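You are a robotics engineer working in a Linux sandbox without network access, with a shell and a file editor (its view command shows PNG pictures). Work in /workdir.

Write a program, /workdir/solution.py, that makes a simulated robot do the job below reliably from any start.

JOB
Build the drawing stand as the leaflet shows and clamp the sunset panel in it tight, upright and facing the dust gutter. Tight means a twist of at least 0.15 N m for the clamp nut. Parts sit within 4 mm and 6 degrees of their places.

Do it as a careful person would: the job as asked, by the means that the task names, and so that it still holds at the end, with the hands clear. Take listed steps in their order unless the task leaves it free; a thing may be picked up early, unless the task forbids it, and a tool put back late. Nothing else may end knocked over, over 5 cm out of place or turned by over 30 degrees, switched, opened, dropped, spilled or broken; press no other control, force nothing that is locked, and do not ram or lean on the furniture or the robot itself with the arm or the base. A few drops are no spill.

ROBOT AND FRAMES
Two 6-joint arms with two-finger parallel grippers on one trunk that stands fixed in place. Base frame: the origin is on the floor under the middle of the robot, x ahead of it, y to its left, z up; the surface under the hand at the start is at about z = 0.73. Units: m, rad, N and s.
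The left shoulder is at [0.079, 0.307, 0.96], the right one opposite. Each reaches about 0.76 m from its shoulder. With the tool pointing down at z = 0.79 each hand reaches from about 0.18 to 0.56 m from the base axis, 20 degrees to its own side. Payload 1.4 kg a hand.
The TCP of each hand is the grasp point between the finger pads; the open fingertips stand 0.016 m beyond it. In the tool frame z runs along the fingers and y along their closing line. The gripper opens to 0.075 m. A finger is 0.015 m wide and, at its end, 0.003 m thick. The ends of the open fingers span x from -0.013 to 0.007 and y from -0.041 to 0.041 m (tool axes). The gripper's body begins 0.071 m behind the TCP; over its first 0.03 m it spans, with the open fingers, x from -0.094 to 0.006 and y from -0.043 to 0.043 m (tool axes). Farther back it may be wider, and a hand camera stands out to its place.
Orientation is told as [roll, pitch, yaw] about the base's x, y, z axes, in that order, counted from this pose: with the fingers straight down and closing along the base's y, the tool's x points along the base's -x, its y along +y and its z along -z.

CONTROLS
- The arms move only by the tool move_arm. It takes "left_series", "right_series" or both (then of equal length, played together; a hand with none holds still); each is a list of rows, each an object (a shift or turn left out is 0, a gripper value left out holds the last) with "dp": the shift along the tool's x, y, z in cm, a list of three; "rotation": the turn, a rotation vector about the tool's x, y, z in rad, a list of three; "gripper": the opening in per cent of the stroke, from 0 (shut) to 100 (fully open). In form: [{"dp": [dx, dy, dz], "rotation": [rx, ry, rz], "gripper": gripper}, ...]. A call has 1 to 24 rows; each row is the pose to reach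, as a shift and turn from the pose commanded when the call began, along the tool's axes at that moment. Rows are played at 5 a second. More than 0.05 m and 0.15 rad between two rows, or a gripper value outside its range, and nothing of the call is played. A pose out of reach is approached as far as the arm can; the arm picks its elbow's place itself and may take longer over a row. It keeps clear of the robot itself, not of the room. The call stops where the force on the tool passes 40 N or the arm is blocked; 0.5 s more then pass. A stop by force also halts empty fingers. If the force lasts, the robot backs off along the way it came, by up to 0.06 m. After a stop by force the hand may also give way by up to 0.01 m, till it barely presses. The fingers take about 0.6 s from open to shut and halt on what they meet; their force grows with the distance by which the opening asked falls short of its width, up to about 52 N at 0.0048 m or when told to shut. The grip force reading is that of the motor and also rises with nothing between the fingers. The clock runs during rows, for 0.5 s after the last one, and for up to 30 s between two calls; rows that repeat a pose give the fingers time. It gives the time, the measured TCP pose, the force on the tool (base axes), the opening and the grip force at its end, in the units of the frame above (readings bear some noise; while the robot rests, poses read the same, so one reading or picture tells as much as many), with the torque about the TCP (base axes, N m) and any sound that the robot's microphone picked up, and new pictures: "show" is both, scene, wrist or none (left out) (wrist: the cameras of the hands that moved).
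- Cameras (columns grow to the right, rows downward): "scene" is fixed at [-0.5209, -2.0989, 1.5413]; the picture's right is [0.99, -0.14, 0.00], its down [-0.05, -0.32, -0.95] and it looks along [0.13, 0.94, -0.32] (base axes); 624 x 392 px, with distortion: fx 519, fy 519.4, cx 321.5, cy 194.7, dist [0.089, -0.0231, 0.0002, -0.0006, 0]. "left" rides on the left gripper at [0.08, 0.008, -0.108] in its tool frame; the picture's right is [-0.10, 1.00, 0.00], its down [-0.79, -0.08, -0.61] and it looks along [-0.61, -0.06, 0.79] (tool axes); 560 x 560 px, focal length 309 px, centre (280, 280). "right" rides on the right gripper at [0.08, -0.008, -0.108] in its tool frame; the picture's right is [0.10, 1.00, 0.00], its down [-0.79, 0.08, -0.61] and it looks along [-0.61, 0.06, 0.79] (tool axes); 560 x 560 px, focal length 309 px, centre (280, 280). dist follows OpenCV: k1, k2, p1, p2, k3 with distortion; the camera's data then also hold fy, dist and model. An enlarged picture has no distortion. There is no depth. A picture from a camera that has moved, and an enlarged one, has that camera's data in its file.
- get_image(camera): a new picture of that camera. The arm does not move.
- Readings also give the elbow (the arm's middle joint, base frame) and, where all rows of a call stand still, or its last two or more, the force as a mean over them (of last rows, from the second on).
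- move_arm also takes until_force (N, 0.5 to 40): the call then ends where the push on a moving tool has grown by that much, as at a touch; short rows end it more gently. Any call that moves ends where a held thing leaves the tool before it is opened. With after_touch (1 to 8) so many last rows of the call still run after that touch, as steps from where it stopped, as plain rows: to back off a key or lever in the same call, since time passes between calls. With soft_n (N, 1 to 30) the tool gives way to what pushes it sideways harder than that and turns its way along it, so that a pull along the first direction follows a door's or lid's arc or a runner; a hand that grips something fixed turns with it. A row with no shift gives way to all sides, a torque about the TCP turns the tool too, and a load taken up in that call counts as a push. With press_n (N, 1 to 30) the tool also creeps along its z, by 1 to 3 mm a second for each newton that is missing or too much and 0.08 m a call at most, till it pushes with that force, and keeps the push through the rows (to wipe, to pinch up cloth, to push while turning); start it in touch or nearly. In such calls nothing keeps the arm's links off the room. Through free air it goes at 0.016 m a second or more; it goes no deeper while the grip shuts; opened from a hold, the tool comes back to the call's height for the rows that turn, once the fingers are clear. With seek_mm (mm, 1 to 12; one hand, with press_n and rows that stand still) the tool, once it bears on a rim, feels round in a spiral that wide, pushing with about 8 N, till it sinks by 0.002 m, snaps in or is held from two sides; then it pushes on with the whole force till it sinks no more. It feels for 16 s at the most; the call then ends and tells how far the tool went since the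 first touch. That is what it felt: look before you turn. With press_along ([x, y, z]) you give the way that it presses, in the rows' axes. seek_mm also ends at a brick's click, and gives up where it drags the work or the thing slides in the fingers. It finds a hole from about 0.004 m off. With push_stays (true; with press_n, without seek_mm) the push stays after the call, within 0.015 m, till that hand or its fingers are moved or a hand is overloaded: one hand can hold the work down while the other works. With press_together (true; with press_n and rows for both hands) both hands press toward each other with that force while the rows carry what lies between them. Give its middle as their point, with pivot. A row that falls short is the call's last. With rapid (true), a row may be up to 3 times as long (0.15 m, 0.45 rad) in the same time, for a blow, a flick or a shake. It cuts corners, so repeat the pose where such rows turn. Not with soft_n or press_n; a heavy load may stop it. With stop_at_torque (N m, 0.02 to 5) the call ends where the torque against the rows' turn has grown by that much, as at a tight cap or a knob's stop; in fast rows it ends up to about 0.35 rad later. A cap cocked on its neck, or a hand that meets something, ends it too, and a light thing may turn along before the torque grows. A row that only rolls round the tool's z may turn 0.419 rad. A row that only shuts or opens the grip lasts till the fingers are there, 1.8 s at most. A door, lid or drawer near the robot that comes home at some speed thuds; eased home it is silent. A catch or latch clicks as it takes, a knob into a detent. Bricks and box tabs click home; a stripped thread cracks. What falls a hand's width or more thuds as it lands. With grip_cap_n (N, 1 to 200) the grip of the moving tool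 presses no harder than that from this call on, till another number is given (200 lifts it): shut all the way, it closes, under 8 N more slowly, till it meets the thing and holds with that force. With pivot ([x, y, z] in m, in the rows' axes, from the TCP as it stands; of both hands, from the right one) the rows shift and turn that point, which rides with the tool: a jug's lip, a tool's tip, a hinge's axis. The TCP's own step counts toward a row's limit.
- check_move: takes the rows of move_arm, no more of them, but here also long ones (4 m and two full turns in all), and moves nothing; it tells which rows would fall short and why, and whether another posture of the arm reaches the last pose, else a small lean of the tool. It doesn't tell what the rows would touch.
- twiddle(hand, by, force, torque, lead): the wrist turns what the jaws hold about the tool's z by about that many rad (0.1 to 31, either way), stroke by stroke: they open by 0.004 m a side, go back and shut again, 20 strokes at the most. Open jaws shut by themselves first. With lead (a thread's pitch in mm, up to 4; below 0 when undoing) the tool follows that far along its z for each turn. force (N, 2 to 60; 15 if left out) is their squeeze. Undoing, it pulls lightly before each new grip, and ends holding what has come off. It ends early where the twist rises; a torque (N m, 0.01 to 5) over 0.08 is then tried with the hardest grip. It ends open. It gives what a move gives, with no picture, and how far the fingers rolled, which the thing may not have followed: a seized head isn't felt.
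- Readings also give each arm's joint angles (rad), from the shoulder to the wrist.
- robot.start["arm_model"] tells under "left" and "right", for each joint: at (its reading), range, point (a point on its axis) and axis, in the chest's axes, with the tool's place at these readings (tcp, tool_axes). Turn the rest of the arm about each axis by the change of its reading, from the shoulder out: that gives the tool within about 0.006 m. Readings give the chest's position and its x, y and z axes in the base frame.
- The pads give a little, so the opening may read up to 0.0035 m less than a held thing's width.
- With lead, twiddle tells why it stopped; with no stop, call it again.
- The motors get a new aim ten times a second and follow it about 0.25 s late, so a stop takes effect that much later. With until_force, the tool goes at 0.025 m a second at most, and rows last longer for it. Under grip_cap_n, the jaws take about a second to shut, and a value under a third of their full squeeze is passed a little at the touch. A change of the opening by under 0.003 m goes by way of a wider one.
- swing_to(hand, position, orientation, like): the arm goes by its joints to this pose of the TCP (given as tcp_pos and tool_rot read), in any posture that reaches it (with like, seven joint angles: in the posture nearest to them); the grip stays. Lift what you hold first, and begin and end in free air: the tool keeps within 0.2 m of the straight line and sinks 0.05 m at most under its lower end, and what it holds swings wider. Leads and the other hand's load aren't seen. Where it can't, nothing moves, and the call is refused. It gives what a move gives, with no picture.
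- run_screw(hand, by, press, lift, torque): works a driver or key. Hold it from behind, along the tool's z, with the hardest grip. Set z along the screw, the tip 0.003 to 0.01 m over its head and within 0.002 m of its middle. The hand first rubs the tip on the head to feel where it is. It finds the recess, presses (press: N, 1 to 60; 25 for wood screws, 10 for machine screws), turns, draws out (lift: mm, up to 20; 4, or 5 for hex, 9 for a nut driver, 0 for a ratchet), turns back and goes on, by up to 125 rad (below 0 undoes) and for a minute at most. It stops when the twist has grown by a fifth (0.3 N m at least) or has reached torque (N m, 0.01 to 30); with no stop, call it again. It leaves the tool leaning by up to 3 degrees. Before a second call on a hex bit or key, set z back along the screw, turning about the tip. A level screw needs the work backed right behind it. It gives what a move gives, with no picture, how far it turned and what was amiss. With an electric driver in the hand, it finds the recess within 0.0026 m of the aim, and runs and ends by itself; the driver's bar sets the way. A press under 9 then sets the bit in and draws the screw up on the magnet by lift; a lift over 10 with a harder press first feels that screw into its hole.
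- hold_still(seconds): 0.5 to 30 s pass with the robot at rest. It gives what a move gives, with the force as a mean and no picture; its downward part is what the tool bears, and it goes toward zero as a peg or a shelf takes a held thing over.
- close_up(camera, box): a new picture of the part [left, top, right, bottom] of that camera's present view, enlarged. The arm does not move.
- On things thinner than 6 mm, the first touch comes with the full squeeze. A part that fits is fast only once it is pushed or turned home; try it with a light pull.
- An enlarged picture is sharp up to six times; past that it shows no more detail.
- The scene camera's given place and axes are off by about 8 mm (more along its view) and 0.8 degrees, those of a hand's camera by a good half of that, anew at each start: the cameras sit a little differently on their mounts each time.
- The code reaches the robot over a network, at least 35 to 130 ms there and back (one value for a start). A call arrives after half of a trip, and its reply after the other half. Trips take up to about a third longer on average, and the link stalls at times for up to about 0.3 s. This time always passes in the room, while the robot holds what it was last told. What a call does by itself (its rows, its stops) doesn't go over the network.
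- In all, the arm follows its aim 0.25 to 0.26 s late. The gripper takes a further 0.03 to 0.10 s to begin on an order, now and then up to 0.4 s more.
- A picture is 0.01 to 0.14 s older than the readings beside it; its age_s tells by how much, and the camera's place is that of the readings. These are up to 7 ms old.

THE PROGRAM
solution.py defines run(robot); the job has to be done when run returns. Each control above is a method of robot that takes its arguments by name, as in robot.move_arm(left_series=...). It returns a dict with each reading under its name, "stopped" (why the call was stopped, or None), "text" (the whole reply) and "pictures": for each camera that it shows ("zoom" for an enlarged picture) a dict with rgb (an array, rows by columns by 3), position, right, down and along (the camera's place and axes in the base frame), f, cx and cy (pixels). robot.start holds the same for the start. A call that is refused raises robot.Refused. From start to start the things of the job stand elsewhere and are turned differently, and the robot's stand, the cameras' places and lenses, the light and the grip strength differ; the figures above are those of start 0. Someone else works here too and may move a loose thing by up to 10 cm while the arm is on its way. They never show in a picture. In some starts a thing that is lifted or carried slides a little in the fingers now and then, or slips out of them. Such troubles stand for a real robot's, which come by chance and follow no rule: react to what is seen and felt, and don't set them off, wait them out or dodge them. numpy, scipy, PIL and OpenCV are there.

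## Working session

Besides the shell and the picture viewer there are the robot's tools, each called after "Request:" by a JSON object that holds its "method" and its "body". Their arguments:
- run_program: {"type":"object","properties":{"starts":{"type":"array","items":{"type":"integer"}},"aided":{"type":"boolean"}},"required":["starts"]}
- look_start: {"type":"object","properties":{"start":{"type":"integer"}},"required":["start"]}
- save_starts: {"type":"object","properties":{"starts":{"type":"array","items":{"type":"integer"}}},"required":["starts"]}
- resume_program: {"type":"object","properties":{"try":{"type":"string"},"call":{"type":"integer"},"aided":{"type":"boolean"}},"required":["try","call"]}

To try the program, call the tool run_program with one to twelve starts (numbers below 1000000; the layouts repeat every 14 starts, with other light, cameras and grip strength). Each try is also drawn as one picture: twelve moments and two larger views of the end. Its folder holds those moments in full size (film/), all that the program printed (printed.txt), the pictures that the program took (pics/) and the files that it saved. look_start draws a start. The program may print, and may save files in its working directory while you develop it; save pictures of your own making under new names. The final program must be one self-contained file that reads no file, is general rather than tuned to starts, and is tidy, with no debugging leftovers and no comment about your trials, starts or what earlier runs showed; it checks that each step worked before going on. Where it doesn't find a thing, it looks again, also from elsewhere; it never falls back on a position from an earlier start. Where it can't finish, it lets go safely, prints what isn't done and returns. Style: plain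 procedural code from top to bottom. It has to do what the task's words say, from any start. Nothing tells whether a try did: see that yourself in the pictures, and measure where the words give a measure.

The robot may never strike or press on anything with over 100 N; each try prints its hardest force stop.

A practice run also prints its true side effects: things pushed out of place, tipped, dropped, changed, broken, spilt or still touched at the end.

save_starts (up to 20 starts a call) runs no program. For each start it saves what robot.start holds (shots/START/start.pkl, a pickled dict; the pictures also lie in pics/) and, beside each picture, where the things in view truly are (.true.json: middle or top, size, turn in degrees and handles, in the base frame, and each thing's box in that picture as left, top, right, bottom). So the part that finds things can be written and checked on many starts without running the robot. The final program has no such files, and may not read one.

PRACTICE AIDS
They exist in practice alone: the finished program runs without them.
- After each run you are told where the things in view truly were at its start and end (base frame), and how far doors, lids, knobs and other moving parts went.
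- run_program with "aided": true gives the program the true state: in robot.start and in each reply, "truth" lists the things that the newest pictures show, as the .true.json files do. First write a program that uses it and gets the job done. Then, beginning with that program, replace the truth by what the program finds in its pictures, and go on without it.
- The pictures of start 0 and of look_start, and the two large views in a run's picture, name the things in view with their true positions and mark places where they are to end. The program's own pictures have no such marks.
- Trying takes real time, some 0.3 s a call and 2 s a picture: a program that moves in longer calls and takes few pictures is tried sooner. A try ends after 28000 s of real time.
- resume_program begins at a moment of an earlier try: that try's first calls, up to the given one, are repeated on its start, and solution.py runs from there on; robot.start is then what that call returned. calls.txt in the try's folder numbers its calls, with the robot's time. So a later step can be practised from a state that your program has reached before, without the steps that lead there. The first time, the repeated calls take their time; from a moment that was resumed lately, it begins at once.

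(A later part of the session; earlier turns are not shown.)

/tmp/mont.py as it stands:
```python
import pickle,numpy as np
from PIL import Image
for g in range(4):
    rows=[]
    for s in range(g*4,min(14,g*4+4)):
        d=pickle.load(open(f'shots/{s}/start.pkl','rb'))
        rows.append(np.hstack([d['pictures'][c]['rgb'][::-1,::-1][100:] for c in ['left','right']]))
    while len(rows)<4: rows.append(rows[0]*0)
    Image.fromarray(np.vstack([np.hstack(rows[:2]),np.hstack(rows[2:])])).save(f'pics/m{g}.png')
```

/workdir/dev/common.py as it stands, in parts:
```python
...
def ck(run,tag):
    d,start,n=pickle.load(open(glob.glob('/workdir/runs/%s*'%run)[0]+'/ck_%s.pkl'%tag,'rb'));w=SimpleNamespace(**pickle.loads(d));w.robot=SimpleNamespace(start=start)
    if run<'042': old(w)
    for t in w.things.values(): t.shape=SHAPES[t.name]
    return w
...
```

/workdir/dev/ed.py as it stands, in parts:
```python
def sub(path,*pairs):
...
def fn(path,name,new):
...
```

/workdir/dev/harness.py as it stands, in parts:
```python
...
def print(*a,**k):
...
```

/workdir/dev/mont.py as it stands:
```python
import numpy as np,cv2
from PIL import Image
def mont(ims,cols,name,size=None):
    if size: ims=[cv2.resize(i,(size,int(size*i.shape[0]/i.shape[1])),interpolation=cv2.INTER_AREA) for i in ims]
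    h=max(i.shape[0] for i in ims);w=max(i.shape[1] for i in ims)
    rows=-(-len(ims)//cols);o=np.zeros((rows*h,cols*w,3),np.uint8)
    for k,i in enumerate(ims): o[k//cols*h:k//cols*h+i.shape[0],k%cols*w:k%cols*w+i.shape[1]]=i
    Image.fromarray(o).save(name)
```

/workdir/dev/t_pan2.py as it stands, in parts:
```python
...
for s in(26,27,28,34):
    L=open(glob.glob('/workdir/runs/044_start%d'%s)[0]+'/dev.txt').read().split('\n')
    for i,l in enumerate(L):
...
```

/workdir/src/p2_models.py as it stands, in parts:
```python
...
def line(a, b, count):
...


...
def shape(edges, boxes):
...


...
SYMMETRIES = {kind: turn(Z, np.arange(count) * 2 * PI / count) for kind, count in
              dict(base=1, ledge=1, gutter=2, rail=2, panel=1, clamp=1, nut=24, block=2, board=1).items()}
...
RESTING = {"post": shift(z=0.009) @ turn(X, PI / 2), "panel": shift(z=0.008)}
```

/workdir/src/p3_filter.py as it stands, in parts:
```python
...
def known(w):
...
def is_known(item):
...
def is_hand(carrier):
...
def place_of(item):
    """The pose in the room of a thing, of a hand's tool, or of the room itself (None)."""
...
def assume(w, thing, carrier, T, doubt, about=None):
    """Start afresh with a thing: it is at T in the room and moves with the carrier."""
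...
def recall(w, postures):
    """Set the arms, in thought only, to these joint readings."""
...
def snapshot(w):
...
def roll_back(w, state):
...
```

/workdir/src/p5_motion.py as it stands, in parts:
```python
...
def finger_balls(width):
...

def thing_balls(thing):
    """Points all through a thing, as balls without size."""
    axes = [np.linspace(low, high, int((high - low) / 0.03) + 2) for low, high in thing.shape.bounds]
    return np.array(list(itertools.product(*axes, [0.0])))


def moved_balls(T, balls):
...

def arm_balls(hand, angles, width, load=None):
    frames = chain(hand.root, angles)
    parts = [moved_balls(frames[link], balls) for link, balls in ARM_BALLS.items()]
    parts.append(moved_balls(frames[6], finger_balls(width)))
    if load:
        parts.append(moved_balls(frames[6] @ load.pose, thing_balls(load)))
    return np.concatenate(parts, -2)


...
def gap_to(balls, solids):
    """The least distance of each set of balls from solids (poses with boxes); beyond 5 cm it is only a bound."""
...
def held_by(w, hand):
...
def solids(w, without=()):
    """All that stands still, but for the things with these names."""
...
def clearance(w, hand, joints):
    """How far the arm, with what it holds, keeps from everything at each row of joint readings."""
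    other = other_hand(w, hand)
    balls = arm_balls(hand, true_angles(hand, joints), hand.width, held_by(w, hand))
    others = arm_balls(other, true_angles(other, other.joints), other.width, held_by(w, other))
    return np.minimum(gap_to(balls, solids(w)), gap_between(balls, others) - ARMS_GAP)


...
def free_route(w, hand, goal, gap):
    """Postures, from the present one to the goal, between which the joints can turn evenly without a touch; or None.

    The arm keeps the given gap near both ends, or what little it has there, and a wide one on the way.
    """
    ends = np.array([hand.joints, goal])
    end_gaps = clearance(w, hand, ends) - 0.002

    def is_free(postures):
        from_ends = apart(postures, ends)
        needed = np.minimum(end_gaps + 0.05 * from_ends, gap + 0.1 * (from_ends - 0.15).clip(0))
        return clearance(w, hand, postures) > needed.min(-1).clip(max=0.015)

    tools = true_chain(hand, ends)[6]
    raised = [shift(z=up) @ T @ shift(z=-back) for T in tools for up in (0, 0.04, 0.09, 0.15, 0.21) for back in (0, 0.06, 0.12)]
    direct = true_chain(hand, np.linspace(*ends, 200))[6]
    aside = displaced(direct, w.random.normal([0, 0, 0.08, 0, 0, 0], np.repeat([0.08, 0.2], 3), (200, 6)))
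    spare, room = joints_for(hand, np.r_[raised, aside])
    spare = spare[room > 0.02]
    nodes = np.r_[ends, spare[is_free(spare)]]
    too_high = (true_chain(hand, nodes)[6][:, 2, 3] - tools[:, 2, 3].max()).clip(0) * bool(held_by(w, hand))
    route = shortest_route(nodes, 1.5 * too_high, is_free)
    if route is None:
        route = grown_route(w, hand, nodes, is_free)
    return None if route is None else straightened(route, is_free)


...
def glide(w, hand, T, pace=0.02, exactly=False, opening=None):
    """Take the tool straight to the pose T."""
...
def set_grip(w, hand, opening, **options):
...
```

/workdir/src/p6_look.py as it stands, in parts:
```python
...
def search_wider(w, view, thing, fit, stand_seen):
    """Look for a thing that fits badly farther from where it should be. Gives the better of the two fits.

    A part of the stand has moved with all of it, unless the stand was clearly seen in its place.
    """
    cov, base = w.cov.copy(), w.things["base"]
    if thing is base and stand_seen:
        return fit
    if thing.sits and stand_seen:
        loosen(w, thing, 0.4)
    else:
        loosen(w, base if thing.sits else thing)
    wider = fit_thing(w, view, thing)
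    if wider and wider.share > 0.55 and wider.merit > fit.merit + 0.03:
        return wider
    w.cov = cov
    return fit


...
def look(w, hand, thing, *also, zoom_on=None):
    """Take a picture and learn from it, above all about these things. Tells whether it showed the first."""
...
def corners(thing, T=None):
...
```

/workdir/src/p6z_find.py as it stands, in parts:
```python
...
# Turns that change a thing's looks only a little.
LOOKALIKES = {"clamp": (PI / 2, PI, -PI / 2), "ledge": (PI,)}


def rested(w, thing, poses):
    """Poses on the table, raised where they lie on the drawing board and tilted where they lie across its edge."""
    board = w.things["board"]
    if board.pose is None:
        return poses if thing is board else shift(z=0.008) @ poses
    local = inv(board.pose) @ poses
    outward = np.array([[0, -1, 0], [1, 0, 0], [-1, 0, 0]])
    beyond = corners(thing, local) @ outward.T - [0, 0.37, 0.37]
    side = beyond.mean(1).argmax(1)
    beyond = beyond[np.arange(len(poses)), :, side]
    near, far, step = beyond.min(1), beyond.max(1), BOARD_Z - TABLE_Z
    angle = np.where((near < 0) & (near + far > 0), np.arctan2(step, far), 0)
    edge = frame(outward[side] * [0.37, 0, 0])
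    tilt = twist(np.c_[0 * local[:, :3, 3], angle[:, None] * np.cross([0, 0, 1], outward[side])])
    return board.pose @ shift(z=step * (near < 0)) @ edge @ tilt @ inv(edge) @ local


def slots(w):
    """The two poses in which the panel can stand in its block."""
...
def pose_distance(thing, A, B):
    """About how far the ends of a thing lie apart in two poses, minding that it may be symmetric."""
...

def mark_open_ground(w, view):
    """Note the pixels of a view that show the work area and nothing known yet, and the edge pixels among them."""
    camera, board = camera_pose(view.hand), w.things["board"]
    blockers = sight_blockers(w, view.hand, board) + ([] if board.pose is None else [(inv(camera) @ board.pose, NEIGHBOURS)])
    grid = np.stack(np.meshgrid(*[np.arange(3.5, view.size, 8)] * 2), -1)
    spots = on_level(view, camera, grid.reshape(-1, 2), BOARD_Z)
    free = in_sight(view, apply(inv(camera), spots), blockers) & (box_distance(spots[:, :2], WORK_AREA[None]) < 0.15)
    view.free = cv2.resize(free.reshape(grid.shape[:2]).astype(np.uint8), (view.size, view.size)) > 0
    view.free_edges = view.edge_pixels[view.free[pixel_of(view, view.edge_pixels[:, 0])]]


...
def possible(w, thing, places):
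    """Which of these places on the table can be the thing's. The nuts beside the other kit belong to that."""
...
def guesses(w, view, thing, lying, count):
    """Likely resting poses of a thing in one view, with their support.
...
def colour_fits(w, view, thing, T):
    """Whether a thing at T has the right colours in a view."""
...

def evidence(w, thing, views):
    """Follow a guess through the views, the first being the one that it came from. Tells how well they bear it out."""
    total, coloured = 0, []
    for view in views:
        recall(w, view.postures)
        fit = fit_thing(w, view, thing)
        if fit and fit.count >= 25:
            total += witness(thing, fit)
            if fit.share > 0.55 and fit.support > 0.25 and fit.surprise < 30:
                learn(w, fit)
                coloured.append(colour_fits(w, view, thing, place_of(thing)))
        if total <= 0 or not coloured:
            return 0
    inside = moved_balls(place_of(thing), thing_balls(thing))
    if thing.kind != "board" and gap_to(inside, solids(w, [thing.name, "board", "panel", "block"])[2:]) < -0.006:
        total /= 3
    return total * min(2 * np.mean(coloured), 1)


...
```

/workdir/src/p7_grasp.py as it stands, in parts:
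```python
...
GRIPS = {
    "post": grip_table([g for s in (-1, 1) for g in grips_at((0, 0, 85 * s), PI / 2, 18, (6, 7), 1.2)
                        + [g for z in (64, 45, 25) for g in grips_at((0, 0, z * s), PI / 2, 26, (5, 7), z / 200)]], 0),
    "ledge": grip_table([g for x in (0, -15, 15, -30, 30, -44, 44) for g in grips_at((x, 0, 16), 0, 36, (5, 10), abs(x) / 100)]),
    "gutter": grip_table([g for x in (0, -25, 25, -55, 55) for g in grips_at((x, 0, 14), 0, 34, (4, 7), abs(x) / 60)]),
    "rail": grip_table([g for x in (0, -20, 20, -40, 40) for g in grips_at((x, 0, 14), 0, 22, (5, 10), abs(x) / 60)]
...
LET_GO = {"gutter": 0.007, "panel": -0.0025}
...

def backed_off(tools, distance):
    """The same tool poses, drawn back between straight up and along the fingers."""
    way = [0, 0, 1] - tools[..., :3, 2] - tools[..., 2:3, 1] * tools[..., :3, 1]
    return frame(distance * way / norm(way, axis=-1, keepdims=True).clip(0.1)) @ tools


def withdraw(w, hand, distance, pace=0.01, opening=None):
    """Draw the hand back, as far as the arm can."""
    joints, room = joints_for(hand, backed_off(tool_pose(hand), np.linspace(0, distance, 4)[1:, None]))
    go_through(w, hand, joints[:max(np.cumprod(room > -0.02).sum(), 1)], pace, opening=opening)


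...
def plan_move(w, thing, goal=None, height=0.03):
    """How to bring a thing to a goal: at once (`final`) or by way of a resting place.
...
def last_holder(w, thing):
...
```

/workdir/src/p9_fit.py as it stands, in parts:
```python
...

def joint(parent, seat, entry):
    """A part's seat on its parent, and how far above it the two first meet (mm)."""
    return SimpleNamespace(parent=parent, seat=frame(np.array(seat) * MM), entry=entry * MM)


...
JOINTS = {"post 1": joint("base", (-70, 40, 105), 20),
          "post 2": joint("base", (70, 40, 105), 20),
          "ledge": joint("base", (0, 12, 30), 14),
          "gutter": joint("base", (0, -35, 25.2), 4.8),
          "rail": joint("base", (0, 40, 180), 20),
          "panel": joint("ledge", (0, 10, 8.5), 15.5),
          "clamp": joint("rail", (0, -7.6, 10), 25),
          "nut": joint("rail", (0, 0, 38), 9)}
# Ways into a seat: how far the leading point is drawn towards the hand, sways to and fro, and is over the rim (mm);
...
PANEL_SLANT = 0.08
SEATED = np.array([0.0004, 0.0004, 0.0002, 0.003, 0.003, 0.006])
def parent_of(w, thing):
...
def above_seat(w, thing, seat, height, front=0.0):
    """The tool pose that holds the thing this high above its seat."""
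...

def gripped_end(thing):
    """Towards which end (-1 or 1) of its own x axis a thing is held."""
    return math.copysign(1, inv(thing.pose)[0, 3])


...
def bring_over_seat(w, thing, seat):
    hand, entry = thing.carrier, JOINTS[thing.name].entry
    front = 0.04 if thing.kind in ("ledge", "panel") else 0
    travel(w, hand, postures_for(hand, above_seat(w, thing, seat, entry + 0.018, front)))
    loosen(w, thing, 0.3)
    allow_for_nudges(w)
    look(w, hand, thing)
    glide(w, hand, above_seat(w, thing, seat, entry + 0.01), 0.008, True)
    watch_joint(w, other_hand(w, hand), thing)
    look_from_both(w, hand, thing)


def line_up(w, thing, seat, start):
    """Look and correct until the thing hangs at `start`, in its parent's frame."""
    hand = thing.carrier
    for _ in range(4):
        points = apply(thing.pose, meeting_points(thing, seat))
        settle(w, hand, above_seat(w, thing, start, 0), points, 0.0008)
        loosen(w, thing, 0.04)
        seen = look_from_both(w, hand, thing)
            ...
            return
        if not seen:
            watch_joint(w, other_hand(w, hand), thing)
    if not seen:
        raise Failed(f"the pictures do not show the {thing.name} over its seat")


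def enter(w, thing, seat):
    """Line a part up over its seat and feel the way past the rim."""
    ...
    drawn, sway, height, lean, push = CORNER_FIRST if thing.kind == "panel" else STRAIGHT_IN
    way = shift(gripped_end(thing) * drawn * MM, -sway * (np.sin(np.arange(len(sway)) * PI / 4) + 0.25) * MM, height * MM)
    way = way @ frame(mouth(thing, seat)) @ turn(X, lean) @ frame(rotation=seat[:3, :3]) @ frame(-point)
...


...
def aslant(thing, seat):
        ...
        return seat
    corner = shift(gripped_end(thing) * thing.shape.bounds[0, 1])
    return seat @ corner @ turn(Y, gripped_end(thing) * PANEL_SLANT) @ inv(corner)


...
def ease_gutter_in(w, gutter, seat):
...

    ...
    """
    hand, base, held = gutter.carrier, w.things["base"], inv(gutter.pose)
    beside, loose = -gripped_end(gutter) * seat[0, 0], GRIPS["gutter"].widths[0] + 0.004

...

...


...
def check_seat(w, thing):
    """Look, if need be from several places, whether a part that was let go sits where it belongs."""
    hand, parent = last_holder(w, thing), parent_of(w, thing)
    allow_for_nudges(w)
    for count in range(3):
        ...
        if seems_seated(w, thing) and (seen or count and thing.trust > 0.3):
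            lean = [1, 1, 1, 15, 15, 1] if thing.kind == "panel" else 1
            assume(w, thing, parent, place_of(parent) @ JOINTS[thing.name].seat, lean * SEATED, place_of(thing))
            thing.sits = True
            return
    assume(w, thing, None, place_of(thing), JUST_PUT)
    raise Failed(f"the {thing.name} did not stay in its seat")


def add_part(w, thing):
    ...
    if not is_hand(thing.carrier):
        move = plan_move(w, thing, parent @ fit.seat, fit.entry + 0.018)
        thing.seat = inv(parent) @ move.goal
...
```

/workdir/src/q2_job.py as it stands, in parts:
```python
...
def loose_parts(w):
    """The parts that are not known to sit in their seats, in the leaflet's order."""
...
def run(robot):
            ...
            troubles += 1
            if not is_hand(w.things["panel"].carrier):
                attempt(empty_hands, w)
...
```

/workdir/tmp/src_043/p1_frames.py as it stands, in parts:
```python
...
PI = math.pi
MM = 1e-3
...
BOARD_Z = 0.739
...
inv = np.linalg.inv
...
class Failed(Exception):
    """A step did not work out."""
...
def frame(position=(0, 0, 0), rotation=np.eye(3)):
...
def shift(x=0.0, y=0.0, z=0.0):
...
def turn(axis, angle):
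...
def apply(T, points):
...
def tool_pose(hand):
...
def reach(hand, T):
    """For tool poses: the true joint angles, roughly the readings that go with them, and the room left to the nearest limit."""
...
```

```bash
cd /workdir/dev; python - <<'E'
from ed import *
sub('p6_','wider.share > 0.55 and','wider.share > (0.7 if thing.sits else 0.55) and')
sub('p7','''def backed_off(tools, distance):
    """The same tool poses, drawn back between straight up and along the fingers."""
    way = [0, 0, 1] - tools[..., :3, 2] - tools[..., 2:3, 1] * tools[..., :3, 1]
''','''def backed_off(tools, distance, towards=(0, 0, 1)):
    """The same tool poses, drawn back between this direction and along the fingers, but not along their closing line."""
    way = towards - tools[..., :3, 2] - (tools[..., :3, 1] @ towards)[..., None] * tools[..., :3, 1]
''','''def withdraw(w, hand, distance, pace=0.01, opening=None):''','''def withdraw(w, hand, distance, pace=0.01, opening=None, towards=(0, 0, 1)):''',
'np.linspace(0, distance, 4)[1:, None]))','np.linspace(0, distance, 4)[1:, None], towards))')
fn('p7','let_go','''
def gripped_end(hand, thing):
    """Towards which end (-1 or 1) of a thing's x axis the hand is."""
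    return math.copysign(1, (inv(place_of(thing)) @ tool_pose(hand))[0, 3])


def let_go(w, hand, thing):
    """Open the fingers and draw them clear: upwards, or sideways off the panel's edge."""
    set_grip(w, hand, GRIPS[thing.kind].widths[thing.grips_tried[-1][1]] + max(LET_GO.get(thing.kind, 0.012), 0.0012))
    outward = gripped_end(hand, thing) * place_of(thing)[:3, 0]
    withdraw(w, hand, 0.04, towards=outward if thing.kind == "panel" else (0, 0, 1))
''')
fn('p9','gripped_end','')
s=open('/workdir/src/p9_fit.py').read()
s=s.replace('way = shift(gripped_end(thing)','way = shift(gripped_end(hand, thing)').replace('-gripped_end(gutter)','-gripped_end(hand, gutter)')
open('/workdir/src/p9_fit.py','w').write(s)
sub('p9','''    corner = shift(gripped_end(thing) * thing.shape.bounds[0, 1])
    return seat @ corner @ turn(Y, gripped_end(thing) * PANEL_SLANT) @ inv(corner)''','''    end = gripped_end(thing.carrier, thing)
    corner = shift(end * thing.shape.bounds[0, 1])
    return seat @ corner @ turn(Y, end * PANEL_SLANT) @ inv(corner)''',
'''def joint(parent, seat, entry):
    """A part's seat on its parent, and how far above it the two first meet (mm)."""
    return SimpleNamespace(parent=parent, seat=frame(np.array(seat) * MM), entry=entry * MM)''',
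'''def joint(parent, seat, entry, clear=20):
    """A part's seat on its parent, how far above it the two first meet, and how much higher it hangs clear (mm)."""
    return SimpleNamespace(parent=parent, seat=frame(np.array(seat) * MM), entry=entry * MM, hover=(entry + clear) * MM)''',
'(0, -7.6, 10), 25)','(0, -7.6, 10), 25, 35)','(0, 40, 180), 20)','(0, 40, 180), 20, 28)','(0, 0, 38), 9)','(0, 0, 38), 9, 25)',
'''    hand, entry = thing.carrier, JOINTS[thing.name].entry
''','''    hand, fit = thing.carrier, JOINTS[thing.name]
''','seat, entry + 0.018, front','seat, fit.hover, front',
'''    look(w, hand, thing)
    glide(w, hand, above_seat(w, thing, seat, entry + 0.01), 0.008, True)
''','''    look(w, hand, thing, w.things["base"])
    glide(w, hand, above_seat(w, thing, seat, fit.hover - 0.008), 0.008, True)
''','fit.entry + 0.018)','fit.hover)',
'''    if not seen:
        raise Failed(f"the pictures''','''    if not seen:
        w.things["base"].trust = min(w.things["base"].trust, parent_of(w, thing).trust)
        raise Failed(f"the pictures''',
'''            lean = [1, 1, 1, 15, 15, 1] if thing.kind == "panel" else 1
            assume(w, thing, parent, place_of(parent) @ JOINTS[thing.name].seat, lean * SEATED, place_of(thing))
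            thing.sits = True
            return
''','''            thing.sits = True
            for part in (w.things[name] for name in JOINTS if w.things[name].sits):
                lean = [1, 1, 1, 15, 15, 1] if part.kind == "panel" else 1
                assume(w, part, part.carrier, place_of(part.carrier) @ JOINTS[part.name].seat, lean * SEATED, place_of(part))
            return
''','''    hand, parent = last_holder(w, thing), parent_of(w, thing)
''','''    hand = last_holder(w, thing)
''')
sub('p5','''def thing_balls(thing):
    """Points all through a thing, as balls without size."""''','''def thing_balls(thing, radius=0.0):
    """Points all through a thing, as balls."""''','itertools.product(*axes, [0.0])','itertools.product(*axes, [radius])',
'def arm_balls(hand, angles, width, load=None):','def arm_balls(hand, angles, width, load=None, slide=0.0):',
'thing_balls(load)))','thing_balls(load, slide)))',
'''    """How far the arm, with what it holds, keeps from everything at each row of joint readings."""''','''    """How far the arm keeps from everything at each row of joint readings. What it holds may slide a little."""''',
'hand.width, held_by(w, hand))\n    others','hand.width, held_by(w, hand), 0.008)\n    others')
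sub('q2','''            if not is_hand(w.things["panel"].carrier):''','''            if w.things["base"].trust > 0 and not is_hand(w.things["panel"].carrier):''')
E
cd ..; grep -n "clearance(" src/* | cut -c1-170; cat src/p8_build.py
```

```text
src/p5_motion.py:85:def clearance(w, hand, joints):
src/p5_motion.py:163:    end_gaps = clearance(w, hand, ends) - 0.002
src/p5_motion.py:168:        return clearance(w, hand, postures) > needed.min(-1).clip(max=0.015)
src/p6_look.py:109:    joints = joints[clearance(w, hand, joints) > 0.03][:70]
src/p6z_find.py:199:            for joints in options[above & (clearance(w, hand, options) > 0.02)][:1]:
# ---------------------------------------------------------------- the stand

def building_site(w):
    """On the table before the drawing board, the gutter's recess towards the robot: there the hands reach every step."""
    board = place_of(w.things["board"])
    edge = board[:3, 3] + board[:3, 0] * (-0.1 - board[1, 3]) / board[1, 0]
    return shift(min(edge[0] - 0.072, 0.325), -0.1, TABLE_Z) @ turn(Z, heading(board))


def peg_grip(base_pose, peg, yaw, tilt):
    """Tool poses that pinch one of the base's pegs (-1 or 1) with the fingertips."""
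    spot = base_pose @ shift(0.08 * peg, 0.005, 0.0375)
    return spot @ turn(Z, yaw) @ turn(Y, -tilt) @ DOWN @ shift(-0.001 - 0.003 * tilt, 0, -0.0105)


def on_site(w):
    base, board = w.things["base"], w.things["board"]
    off = untwist(inv(building_site(w)) @ base.pose)
    return norm(off[:2]) < 0.02 and abs(off[5]) < 0.12 and outline_gap(base, base.pose[None], board.pose, board.shape.bounds) > 0


def carry_way(w, A, B):
    """The base's poses as it is lifted at A, carried no higher than the other parts demand, and lowered at B."""
    balls, around = thing_balls(w.things["base"]), solids(w, ["base"])
    balls[:, 2] = np.minimum(balls[:, 2], 0.03)
    for height in (0.757, 0.78, 0.8):
        over = [shift(*T[:2, 3], height) @ turn(Z, heading(T)) for T in (A, B)]
        if gap_to(moved_balls(between(*over, 30), balls), around).min() > 0.012:
            return np.array([A, over[0], *between(*over, 5), B])
    return None


def plan_carry(w, start, goal):
    """How to carry the base: the way, the cost, and for each hand its peg, its yaws along the way and its tilt."""
    best, way = SimpleNamespace(cost=np.inf), carry_way(w, start, goal)
    yaw, roll, tilt = (v.ravel() for v in np.meshgrid(np.arange(18) * PI / 9, (-1.2, -0.6, 0, 0.6, 1.2), (0, 0.25, 0.5, 0.7)))
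    yaws = yaw + np.array([0, 0, 0.2, 0.4, 0.6, 0.8, 1, 1])[:, None] * roll
    for left_peg in (-1, 1):
        if way is None or (way[:, 1, 0] * left_peg).min() < -0.45:
            continue
        options = []
        for hand in w.hands:
            tools = peg_grip(way[:, None], left_peg * hand.side, yaws, tilt)
            costs = reach_cost(hand, *tools, shift(z=0.03) @ tools[0], shift(z=0.04) @ tools[-1]) + 0.3 * abs(roll) + 1.5 * tilt
            costs = touch_cost(w, hand, costs, np.full(len(costs), 0.02), ["base"], *tools[[0, 1, 3, 5, 7]])
            cheapest = np.argsort(costs)[:25]
            balls = arm_balls(hand, reach(hand, tools[:, cheapest])[0], 0)[..., :-len(finger_balls(0)), :]
            options.append((cheapest, costs[cheapest], balls))
        (lefts, left_costs, left_balls), (rights, right_costs, right_balls) = options
        gap = np.min([gap_between(a[:, None], b) for a, b in zip(left_balls, right_balls)], 0)
        total = left_costs[:, None] + right_costs + np.where(gap > ARMS_GAP, 60 * np.maximum(0.04 - gap, 0), np.inf)
        i, j = np.unravel_index(total.argmin(), total.shape)
        cost = total[i, j] + 15 * (way[1, 2, 3] - TABLE_Z)
        if cost < best.cost:
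            holds = [(left_peg * hand.side, yaws[:, k], tilt[k]) for hand, k in zip(w.hands, (lefts[i], rights[j]))]
            best = SimpleNamespace(cost=cost, way=way, holds=holds)
    return best


def plan_base_move(w):
    """The carry to the building site or, where the hands have to take a new hold, to a stop on the way there."""
    base, site = w.things["base"], building_site(w)
    best = plan_carry(w, base.pose, site)
    if best.cost < 3.5:
        return best
    x, y, yaw = (v.ravel() for v in np.meshgrid(np.arange(0.32, 0.45, 0.03), np.arange(-0.08, 0.1, 0.04), np.arange(24) * PI / 12))
    stops = rested(w, base, shift(x, y, TABLE_Z) @ turn(Z, yaw))
    turns = abs(wrap(yaw - [[heading(base.pose)], [heading(site)]]))
    order = np.argsort(10 * np.hypot(x - 0.33, y) + (turns ** 2).sum(0) + w.random.random(len(x)))
    for count, stop in enumerate(stops[order][free_room(w, base, stops[order]) > 0.012][:120]):
        if count > 12 and best.cost < 4 + 0.05 * count:
            break
        first = plan_carry(w, base.pose, stop)
        if first.cost + 1 < best.cost:
            first.cost += 0.5 + plan_carry(w, stop, site).cost
            best = min(best, first, key=lambda carry: carry.cost)
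    if not np.isfinite(best.cost):
        raise Failed("the hands cannot bring the base to the building site")
    return best


def move_both(w, poses, pace, opening=None):
    """Take both tools together, in straight pieces, through their lists of poses."""
    poses = [[aimed_pose(hand), *way] for hand, way in zip(w.hands, poses)]
    rows = [[], []]
    for k in range(1, len(poses[0])):
        steps = np.array([untwist(inv(way[k - 1]) @ way[k]) for way in poses])
        count = int(max(norm(steps[:, :3], axis=1).max(), norm(steps[:, 3:], axis=1).max() / 5) / pace) + 1
        for own, hand, way in zip(rows, w.hands, poses):
            own += list(postures_for(hand, between(way[k - 1], way[k], count)))
    return play(w, list(zip(w.hands, rows)), opening)


def unwind(w, tools):
    """Fingers that have rolled round the pegs hold the base askew: roll them back till the pegs are where these tool poses have them."""
    pegs = frame((tools @ shift(0.001, 0, 0.0105))[:, :3, 3])
    for _ in range(3):
        lags = [heading(tool_pose(hand) @ inv(T)) for hand, T in zip(w.hands, tools)]
        if max(map(abs, lags)) < 0.02:
            break
        tools = pegs @ turn(Z, 1.3 * np.array(lags)) @ inv(pegs) @ tools
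        move_both(w, tools[:, None], 0.006)
    return tools


def carry_base(w, carry):
    """Pinch a peg of the base with each hand and carry it. If a peg slips out, put it down there and then."""
    base, goal = w.things["base"], carry.way[-1]

    def grips(way):
        return np.array([peg_grip(way, peg, yaws, tilt) for peg, yaws, tilt in carry.holds])

    for hand in w.hands:
        park(w, hand)
    for hand, tools in zip(w.hands, grips(base.pose)):
        travel(w, hand, postures_for(hand, shift(z=0.03) @ tools[0]), 0.03)
    add_doubt(w, base, NUDGED)
    if not all([look(w, hand, base) for hand in w.hands]):
        raise Failed("the base is not where it was")
    ways = grips(np.array([base.pose, *carry.way[1:-1], shift(z=0.003 + 0.04 * norm(goal[:2, 2])) @ goal]))
    stopped = move_both(w, ways[:, :1], 0.006) or move_both(w, ways[:, :1], 0.006, 0)
    for stage, pace in ((slice(1, 2), 0.008), (slice(2, -1), 0.015)):
        stopped = stopped or min(hand.width for hand in w.hands) < 0.001 or move_both(w, ways[:, stage], pace)
    tools = np.array([tool_pose(hand) for hand in w.hands])
    if stopped:
        tools[:, 2, 3] = np.minimum(tools[:, 2, 3], ways[:, 0, 2, 3] + 0.006)
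    else:
        tools = frame((ways[:, -1] - ways[:, -2])[:, :3, 3]) @ unwind(w, ways[:, -2])
    move_both(w, tools[:, None], 0.003)
    move_both(w, [[tool_pose(hand)] for hand in w.hands], 0.006)
    move_both(w, [[aimed_pose(hand)] for hand in w.hands], 0.006, 0.03)
    move_both(w, shift(z=0.04) @ tools[:, None], 0.015)
    if stopped:
        goal = carry.way[norm(ways[0][:, :2, 3] - tools[0, :2, 3], axis=1).argmin()]
        assume(w, base, None, shift(*goal[:2, 3], BOARD_Z) @ turn(Z, heading(goal)), [0.02, 0.02, 0.005, 0.05, 0.05, 0.2])
        raise Failed("the hands lost their hold on the base")
    assume(w, base, None, goal, [0.004, 0.004, 0.003, 0.04, 0.04, 0.04])
    if not any([look(w, hand, base) for hand in w.hands]):
        raise Failed("the base did not arrive")
    if on_site(w):
        flat = shift(*base.pose[:2, 3], TABLE_Z) @ turn(Z, heading(base.pose))
        assume(w, base, None, flat, [0.002, 0.002, 0.0005, 0.002, 0.002, 0.01])


def place_base(w):
    """One move towards having the base on the building site: a part out of its way, or the base itself."""
    base, site = w.things["base"], building_site(w)
    for thing in known(w):
        if thing.kind in GRIPS and outline_gap(base, site[None], place_of(thing), thing.shape.bounds) < 0.012:
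            move = plan_move(w, thing)
            take(w, thing, move)
            put_down(w, thing, move.goal)
            return
    carry_base(w, plan_base_move(w))
```

```bash
cd /workdir/dev; python - <<'E'
from ed import *
sub('p5','''def clearance(w, hand, joints):
    """How far the arm keeps from everything at each row of joint readings. What it holds may slide a little."""''','''def clearance(w, hand, joints, slide=0.0):
    """How far the arm keeps from everything at each row of joint readings, even if what it holds slides by so much."""''',
'held_by(w, hand), 0.008)','held_by(w, hand), slide)',
'''    ends = np.array([hand.joints, goal])
    end_gaps = clearance(w, hand, ends) - 0.002''','''    ends, slide = np.array([hand.joints, goal]), max(gap - 0.007, 0)
    end_gaps = clearance(w, hand, ends, slide) - 0.002''','return clearance(w, hand, postures) >','return clearance(w, hand, postures, slide) >')
E
cat > t_plan3.py <<'E'
from common import *
import re
np.set_printoptions(precision=1)
for d in sorted(glob.glob('/workdir/runs/%s*'%sys.argv[1])):
    log=open(d+'/dev.txt').read()
    for n,name,rest in re.findall(r'^(\d+) TAKE (post \d|\w+) (.*)',log,re.M):
        if name not in sys.argv[2:] or not glob.glob(d+'/ck_%s.pkl'%n): continue
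        w=ck(d.split('/')[-1],n);t=w.things[name];fit=JOINTS[name]
        if loose_parts(w)[0] is not t: continue
        for p in w.things.values():
            if p.sits: p.pose=JOINTS[p.name].seat
        m=plan_move(w,t,place_of(parent_of(w,t))@fit.seat,fit.hover)
        print(d[-7:],n,name,m.hand.name,'%.1f'%m.cost,m.final,'| was',rest[:5],rest[rest.index('cost'):],end=' ')
        if name=='panel':
            T=m.goal@GRIPS['panel'].tools[m.grip];e=np.sign(GRIPS['panel'].tools[m.grip][0,3])
            B=backed_off(T,.04,e*m.goal[:3,0]);fb=apply(inv(m.goal)@B,finger_balls(.007)[:,:3]);print('room %.2f'%reach(m.hand,B)[2],'finger x',abs(fb[fb[:,2]<.163,0]).min()*1e3,end='')
        print()
E
OMP_NUM_THREADS=1 python t_plan3.py 047 rail panel clamp nut
```

```text
start40 200 rail right 6.3 False | was right cost 6.2 [ 495. -180.  739.] 
start40 217 rail right 0.1 True | was right cost 0.0 True 
start40 247 panel right 2.1 True | was right cost 2.1 True room 0.65 finger x 109.66951934211984
start40 285 clamp left 0.3 True | was left  cost 0.3 True 
start40 318 nut right 0.1 True | was right cost 0.1 True 
start40 487 nut right 0.1 True | was right cost 0.1 True 
start41 238 rail right 1.0 True | was right cost 0.9 True 
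start41 301 panel left 2.1 True | was left  cost 2.1 True room 0.45 finger x 115.37118740508184
start41 395 clamp left 2.4 False | was left  cost 2.4 [495.  45. 739.] 
start41 410 clamp left 0.3 True | was left  cost 0.3 True 
start41 443 nut right 0.1 True | was right cost 0.1 True 
start42 223 rail right 1.0 True | was right cost 1.0 True 
start42 281 panel right 2.2 True | was right cost 2.2 True room 0.63 finger x 109.66951934211998
start42 318 clamp left 0.7 True | was left  cost 0.7 True 
start42 370 nut right 0.2 True | was right cost 0.2 True 
start48 197 rail right 0.4 True | was right cost 0.4 True 
start48 233 panel right 1.2 True | was right cost 1.2 True room 0.61 finger x 106.6278764305631
start48 275 clamp left 0.3 True | was left  cost 0.3 True 
start48 583 nut right 1.3 True | was right cost 1.3 True 
```

```bash
cd /workdir/runs; for f in $(grep -l "slipped out" 0[34]*/dev.txt); do echo "== $f"; grep -B3 -A0 "slipped out" $f | cut -c1-130; done 2>&1 | head -120; grep -h "PRINT Trouble" 04*/dev.txt 03[6-9]*/dev.txt| cut -d' ' -f3- | sed 's/post [12]/post/' | sort | uniq -c | sort -rn
```

```text
== 031_start15/dev.txt
68  mv r11 p[ 472.2 -291.1  759.1] F[-0.1  0.6  1.2] M[0.0, -0.02, -0.02] w50.0 g0   
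69  mv r1 p[ 472.5 -291.3  759.2] F[-0.2  0.   2. ] M[0.09, -0.02, -0.01] w25.1 g60   
70  mv r6 p[ 474.2 -306.8  802.1] F[-0.2  0.3  0. ] M[-0.05, 0.02, -0.02] w0.0 g42  stopped in row 6 (right hand): the held thing 
70 PRINT Trouble: the post 1 slipped out of the fingers
--
188  mv r11 p[ 489.1 -133.9  757.4] F[0.9 1.1 1. ] M[-0.03, 0.0, -0.01] w41.6 g0   
189  mv r1 p[ 487.8 -133.2  756.7] F[ 2.7  1.  -0.5] M[0.04, 0.03, -0.01] w17.0 g60   
190  mv r6 p[ 485.6 -134.   803.6] F[ 0.1  0.1 -1.4] M[0.04, -0.02, 0.01] w0.0 g46   
190 PRINT Trouble: the post 1 slipped out of the fingers
== 031_start16/dev.txt
144 in hand [-0.5 -0.2  4.  -1.9  1.2  0.9]
145  mv r24 p[ 427.2 -151.  1137. ] F[ 1.6 -0.2  0. ] M[0.01, 0.04, 0.07] w17.1 g57   
146  mv r11 p[ 382.1 -143.6 1065. ] F[-0.5  0.7 -0.6] M[-0.04, 0.0, -0.02] w0.0 g43  stopped in row 8 (right hand): the held thing
146 PRINT Trouble: the post 2 slipped out of the fingers
== 032_start18/dev.txt
51  mv r11 p[ 467.1 -150.3  752.5] F[-2.4 -1.5  0.9] M[-0.03, 0.01, 0.06] w45.1 g0   
52  mv r1 p[ 466.3 -150.8  752.7] F[2.6 1.7 2.2] M[0.03, 0.04, 0.04] w17.0 g53   
53  mv r6 p[ 463.2 -136.2  796.9] F[-0.4  0.1 -0.5] M[0.02, -0.02, 0.05] w0.0 g40  stopped in row 6 (right hand): the held thing l
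53 PRINT Trouble: the post 1 slipped out of the fingers
== 042_start19/dev.txt
35 LOOK l f309 base 75,43/2/48 ledge 90,66/1/100
35 in hand [ 2.3 -0.1  0.3 -2.7  2.2  0.9]
36  mv l24 p[304.9 159.4 793.6] F[ 0.1 -0.4  0.4] M[0.0, 0.03, 0.02] w0.0 g41  stopped in row 24 (left hand): the held thing left 
36 PRINT Trouble: the ledge slipped out of the fingers
--
243 PRINT Trouble: a pose is out of the right arm's reach
243    at attempt > next_move > next_move > add_part > fit_part > bring_over_seat > postures_for
244  mv r13 p[ 290.  -314.2  798.4] F[ 0.3 -0.8  0.2] M[-0.03, -0.02, 0.02] w0.0 g42  stopped in row 1 (right hand): the held thin
244 PRINT Trouble: the rail slipped out of the fingers
== 042_start24/dev.txt
430  mv r10 p[ 387.4 -259.3  747. ] F[1.7 0.7 5.6] M[-0.03, -0.19, -0.03] w50.8 g0   stops so far: 1, the hardest at 44 N
431  mv r1 p[ 389.5 -259.6  746.2] F[0.6 0.5 3.3] M[-0.03, -0.05, -0.01] w26.7 g60   stops so far: 1, the hardest at 44 N
432  mv r6 p[ 393.3 -256.1  789.2] F[ 0.6 -0.4  0.6] M[-0.04, 0.04, 0.02] w0.0 g45  stopped in row 6 (right hand): the held thing 
432 PRINT Trouble: the nut slipped out of the fingers
== 042_start26/dev.txt
226 LOOK l f309 base 92,87/1/75 clamp 96,91/1/109 board 98,87/3/53 !gutter 51,46/1/62 ledge 88,84/0/144
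226 in hand [-0.1  0.   0.   1.6  3.6 -0.8]
227  mv l24 p[426.1 176.3 824.5] F[-2.7  0.6  0.4] M[0.03, -0.01, -0.02] w0.0 g41  stopped in row 8 (left hand): the held thing le
227 PRINT Trouble: the ledge slipped out of the fingers
--
909  mv r10 p[ 460.5 -219.1  757.3] F[-1.4  0.1  0. ] M[-0.02, 0.05, -0.01] w45.6 g0   
910  mv r1 p[ 460.4 -219.1  757.2] F[-0.3  0.9  0.1] M[0.02, -0.01, 0.0] w21.3 g54   
911  mv r6 p[ 461.  -218.7  805.1] F[-1.2 -0.3 -0.7] M[0.02, 0.0, 0.04] w0.0 g40   
911 PRINT Trouble: the rail slipped out of the fingers
== 043_start34/dev.txt
843 LOOK r f309 !rail 32,20/3/52 !clamp 21,18/1/91 panel 60,56/2/30 !nut 16,14/5/30
844 LOOK l f837 !rail 27,20/0/61 !clamp 44,38/8/88 nut 58,57/5/24
845  mv r19 p[ 318.8 -107.5  982.9] F[2.6 0.3 0.3] M[0.0, 0.02, -0.01] w0.0 g43  stopped in row 14 (right hand): the held thing le
845 PRINT Trouble: the nut slipped out of the fingers
      9 Trouble: cannot find the nut
      6 Trouble: the panel is not where it was
      4 Trouble: the left arm has no free way
      4 Trouble: the gutter does not go into its seat
      3 Trouble: the panel does not go into its seat
      3 Trouble: a pose is out of the right arm's reach
      2 Trouble: the right arm has no free way
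      2 Trouble: the rail slipped out of the fingers
      2 Trouble: the nut slipped out of the fingers
      2 Trouble: the ledge slipped out of the fingers
      2 Trouble: the gutter is not where it was
      2 Trouble: no hand can bring the panel from where it is to the stand
      1 Trouble: the pictures do not show the clamp over its seat
      1 Trouble: the nut does not go into its seat
      1 Trouble: the nut did not stay in its seat
      1 Trouble: the left arm did not get there (it fell short)
      1 Trouble: the hands lost their hold on the base
      1 Trouble: the gutter did not stay in its seat
      1 Trouble: the base is not where it was
      1 Trouble: a pose is out of the left arm's reach
```

```bash
cd /workdir; cp -r src tmp/src_1120; cd dev; python - <<'E'
from ed import *
# ---- finding tumbled things
sub('p6z','''LOOKALIKES = {"clamp": (PI / 2, PI, -PI / 2), "ledge": (PI,)}
''','''LOOKALIKES = {"clamp": (PI / 2, PI, -PI / 2), "ledge": (PI,)}
''','''def rested(w, thing, poses):''','''def tipped(thing, angle):
    """A thing's poses on level ground when it is tipped by this angle from how it rests; a long one only rolls."""
    resting = RESTING.get(thing.kind, np.eye(4))
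    if angle == 0:
        return resting[None]
    poses = np.array([turn(axis, way * angle) @ resting for axis in (X, Y) for way in (1, -1)])
    heights = corners(thing, poses)[..., 2]
    return (shift(z=-heights.min(1)) @ poses)[np.ptp(heights, axis=1) < 0.07]


def has_tumbled(thing):
    up = RESTING.get(thing.kind, np.eye(4))[2, :3]
    return ((place_of(thing) @ SYMMETRIES[thing.kind])[:, 2, :3] @ up).max() < 0.6


def rested(w, thing, poses):''',
'''def mark_open_ground(w, view):
    """Note the pixels of a view that show the work area and nothing known yet, and the edge pixels among them."""''',
'''def mark_open_ground(w, view, level):
    """Note the pixels of a view that show the work area and nothing known above a level, and the edge pixels among them."""''',
'grid.reshape(-1, 2), BOARD_Z)','grid.reshape(-1, 2), level)')
fn('p6z','find','''
def likely_poses(w, view, thing):
    """Guesses at a thing in one view. One that has been handled may have tumbled, also onto the base or into its seat."""
    lyings, likely = list(tipped(thing, 0)), []
    if thing.grips_tried:
        lyings += [shift(z=w.random.uniform(0.01, 0.03)) @ lyings[0], *tipped(thing, PI / 2), tipped(thing, PI)[0]]
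        likely += [(0.5, place_of(parent_of(w, thing)) @ JOINTS[thing.name].seat)]
    mark_open_ground(w, view, BOARD_Z + 0.025 * bool(thing.grips_tried))
    for lying in lyings if len(view.free_edges) else []:
        likely += guesses(w, view, thing, lying, 3000)
    if thing.kind == "panel" and is_known(w.things["block"]):
        slotted = slots(w) @ turn(X, w.random.uniform(-0.06, 0.06))
        likely += [(0.9, T) for T in slotted[possible(w, thing, slotted)]]
    return [(support, T, view) for support, T in likely if colour_fits(w, view, thing, T)]


def find(w, thing, views, least):
    """Search the views for a thing that rests on the table or the board. Gives the weight of the evidence.

    If no place has more for it than `least`, all stays as it was.
    """
    unchanged = snapshot(w)
    thing.pose, thing.carrier, found, tried = None, None, [], []
    before, postures = snapshot(w), [hand.joints for hand in w.hands]
    for view in views:
        recall(w, view.postures)
        found += likely_poses(w, view, thing)
    doubt, tilt = 0.008 if known(w) else 0.04, 0.001 if thing.kind in ("board", "block") else 0.06
    alike, most = [turn(Z, angle) for angle in LOOKALIKES.get(thing.kind, ())], 10
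    if thing.grips_tried:
        found = [guess for guess in found if sunk_in(w, thing, guess[1]) < 0.012]
        alike, most, tilt = alike + [turn(X, PI), turn(Y, PI)], 30, 0.15

    def try_out(T, view):
        roll_back(w, before)
        assume(w, thing, None, T, [doubt, doubt, 0.05 * tilt + 0.0003, tilt, tilt, 0.06])
        weight = evidence(w, thing, sorted(views, key=lambda v: (v is not view, v.hand is not view.hand)))
        weight *= 0.9 if has_tumbled(thing) else 1
        tried.append(SimpleNamespace(weight=weight, state=snapshot(w), guess=T, view=view, pose=thing.pose))

    for _, T, view in sorted(found, key=lambda guess: -guess[0]):
        if len(tried) < most and sum(pose_distance(thing, T, trial.guess) < 0.015 for trial in tried) < 2:
            try_out(T, view)
    best, centre = max(tried, key=lambda trial: trial.weight, default=None), frame(thing.shape.bounds.mean(1))
    for turned in alike if best else []:
        try_out(best.pose @ centre @ turned @ inv(centre), best.view)
    best = max(tried, key=lambda trial: trial.weight, default=None)
    better = best is not None and best.weight > least
    roll_back(w, best.state if better else unchanged)
    recall(w, postures)
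    return best.weight if better else None
''')
sub('p6z','''    inside = moved_balls(place_of(thing), thing_balls(thing))
    if thing.kind != "board" and gap_to(inside, solids(w, [thing.name, "board", "panel", "block"])[2:]) < -0.006:
''','''    if thing.kind != "board" and sunk_in(w, thing, place_of(thing)) > 0.006:
''','''def evidence(w''','''def sunk_in(w, thing, T):
    """How deep a thing at T would lie in the other parts."""
    points = thing_balls(thing)
    core = (points + points.mean(0)) / 2
    return -gap_to(moved_balls(T, np.r_[points, core]), solids(w, [thing.name, "board", "panel", "block"])[2:])


def evidence(w''')
E
sed -n 1,75p ../src/p1_frames.py; ls t_*.py
```

```text
"""Build the drawing stand and clamp the sunset panel in it.

The hand cameras find the parts by their outlines and follow them by their edges. One Kalman filter holds the
places of all parts and the errors of both arms, so each picture also calibrates the arm that took it.
Poses are 4 x 4 matrices, small motions are twists (shift, then rotation vector), lengths are metres.
"""
import itertools
import math
from types import SimpleNamespace

import cv2
import numpy as np
from scipy.sparse.csgraph import dijkstra
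from scipy.spatial.transform import Rotation

PI = math.pi
MM = 1e-3
TABLE_Z = 0.73
BOARD_Z = 0.739
X, Y, Z = 0, 1, 2
inv = np.linalg.inv
norm = np.linalg.norm


class Failed(Exception):
    """A step did not work out."""


# ---------------------------------------------------------------- frames

def frame(position=(0, 0, 0), rotation=np.eye(3)):
    position = np.asarray(position, float)
    T = np.zeros(np.broadcast_shapes(position.shape[:-1], rotation.shape[:-2]) + (4, 4))
    T[..., :3, :3], T[..., :3, 3], T[..., 3, 3] = rotation, position, 1
    return T


def shift(x=0.0, y=0.0, z=0.0):
    return frame(np.stack(np.broadcast_arrays(x, y, z), -1))


def turn(axis, angle):
    T = np.tile(np.eye(4), np.shape(angle) + (1, 1))
    i, j = (axis + 1) % 3, (axis + 2) % 3
    T[..., i, i] = T[..., j, j] = np.cos(angle)
    T[..., j, i] = np.sin(angle)
    T[..., i, j] = -T[..., j, i]
    return T


def twist(x):
    x = np.array(x, float)
    return frame(x[..., :3], Rotation.from_rotvec(x[..., 3:]).as_matrix())


def untwist(T):
    return np.concatenate([T[..., :3, 3], Rotation.from_matrix(T[..., :3, :3]).as_rotvec()], -1)


def adjoint(T):
    """The matrix that takes a twist from the frame T to the frame in which T is given."""
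    R = T[:3, :3]
    return np.block([[R, np.cross(T[:3, 3], R.T).T], [np.zeros((3, 3)), R]])


def apply(T, points):
    return points @ np.swapaxes(T[..., :3, :3], -1, -2) + T[..., None, :3, 3]


def heading(T):
    return math.atan2(T[1, 0], T[0, 0])


def wrap(angle):
    return (angle + PI) % (2 * PI) - PI
t_abs.py
t_carry.py
t_col.py
t_col2.py
t_find.py
t_gamma.py
t_gut.py
t_off.py
t_pan2.py
t_panel.py
t_plan.py
t_plan3.py
t_rel.py
t_res.py
t_see.py
t_seq.py
t_sv.py
t_sv2.py
t_tmp.py
t_track.py
t_w.py
t_way.py
```

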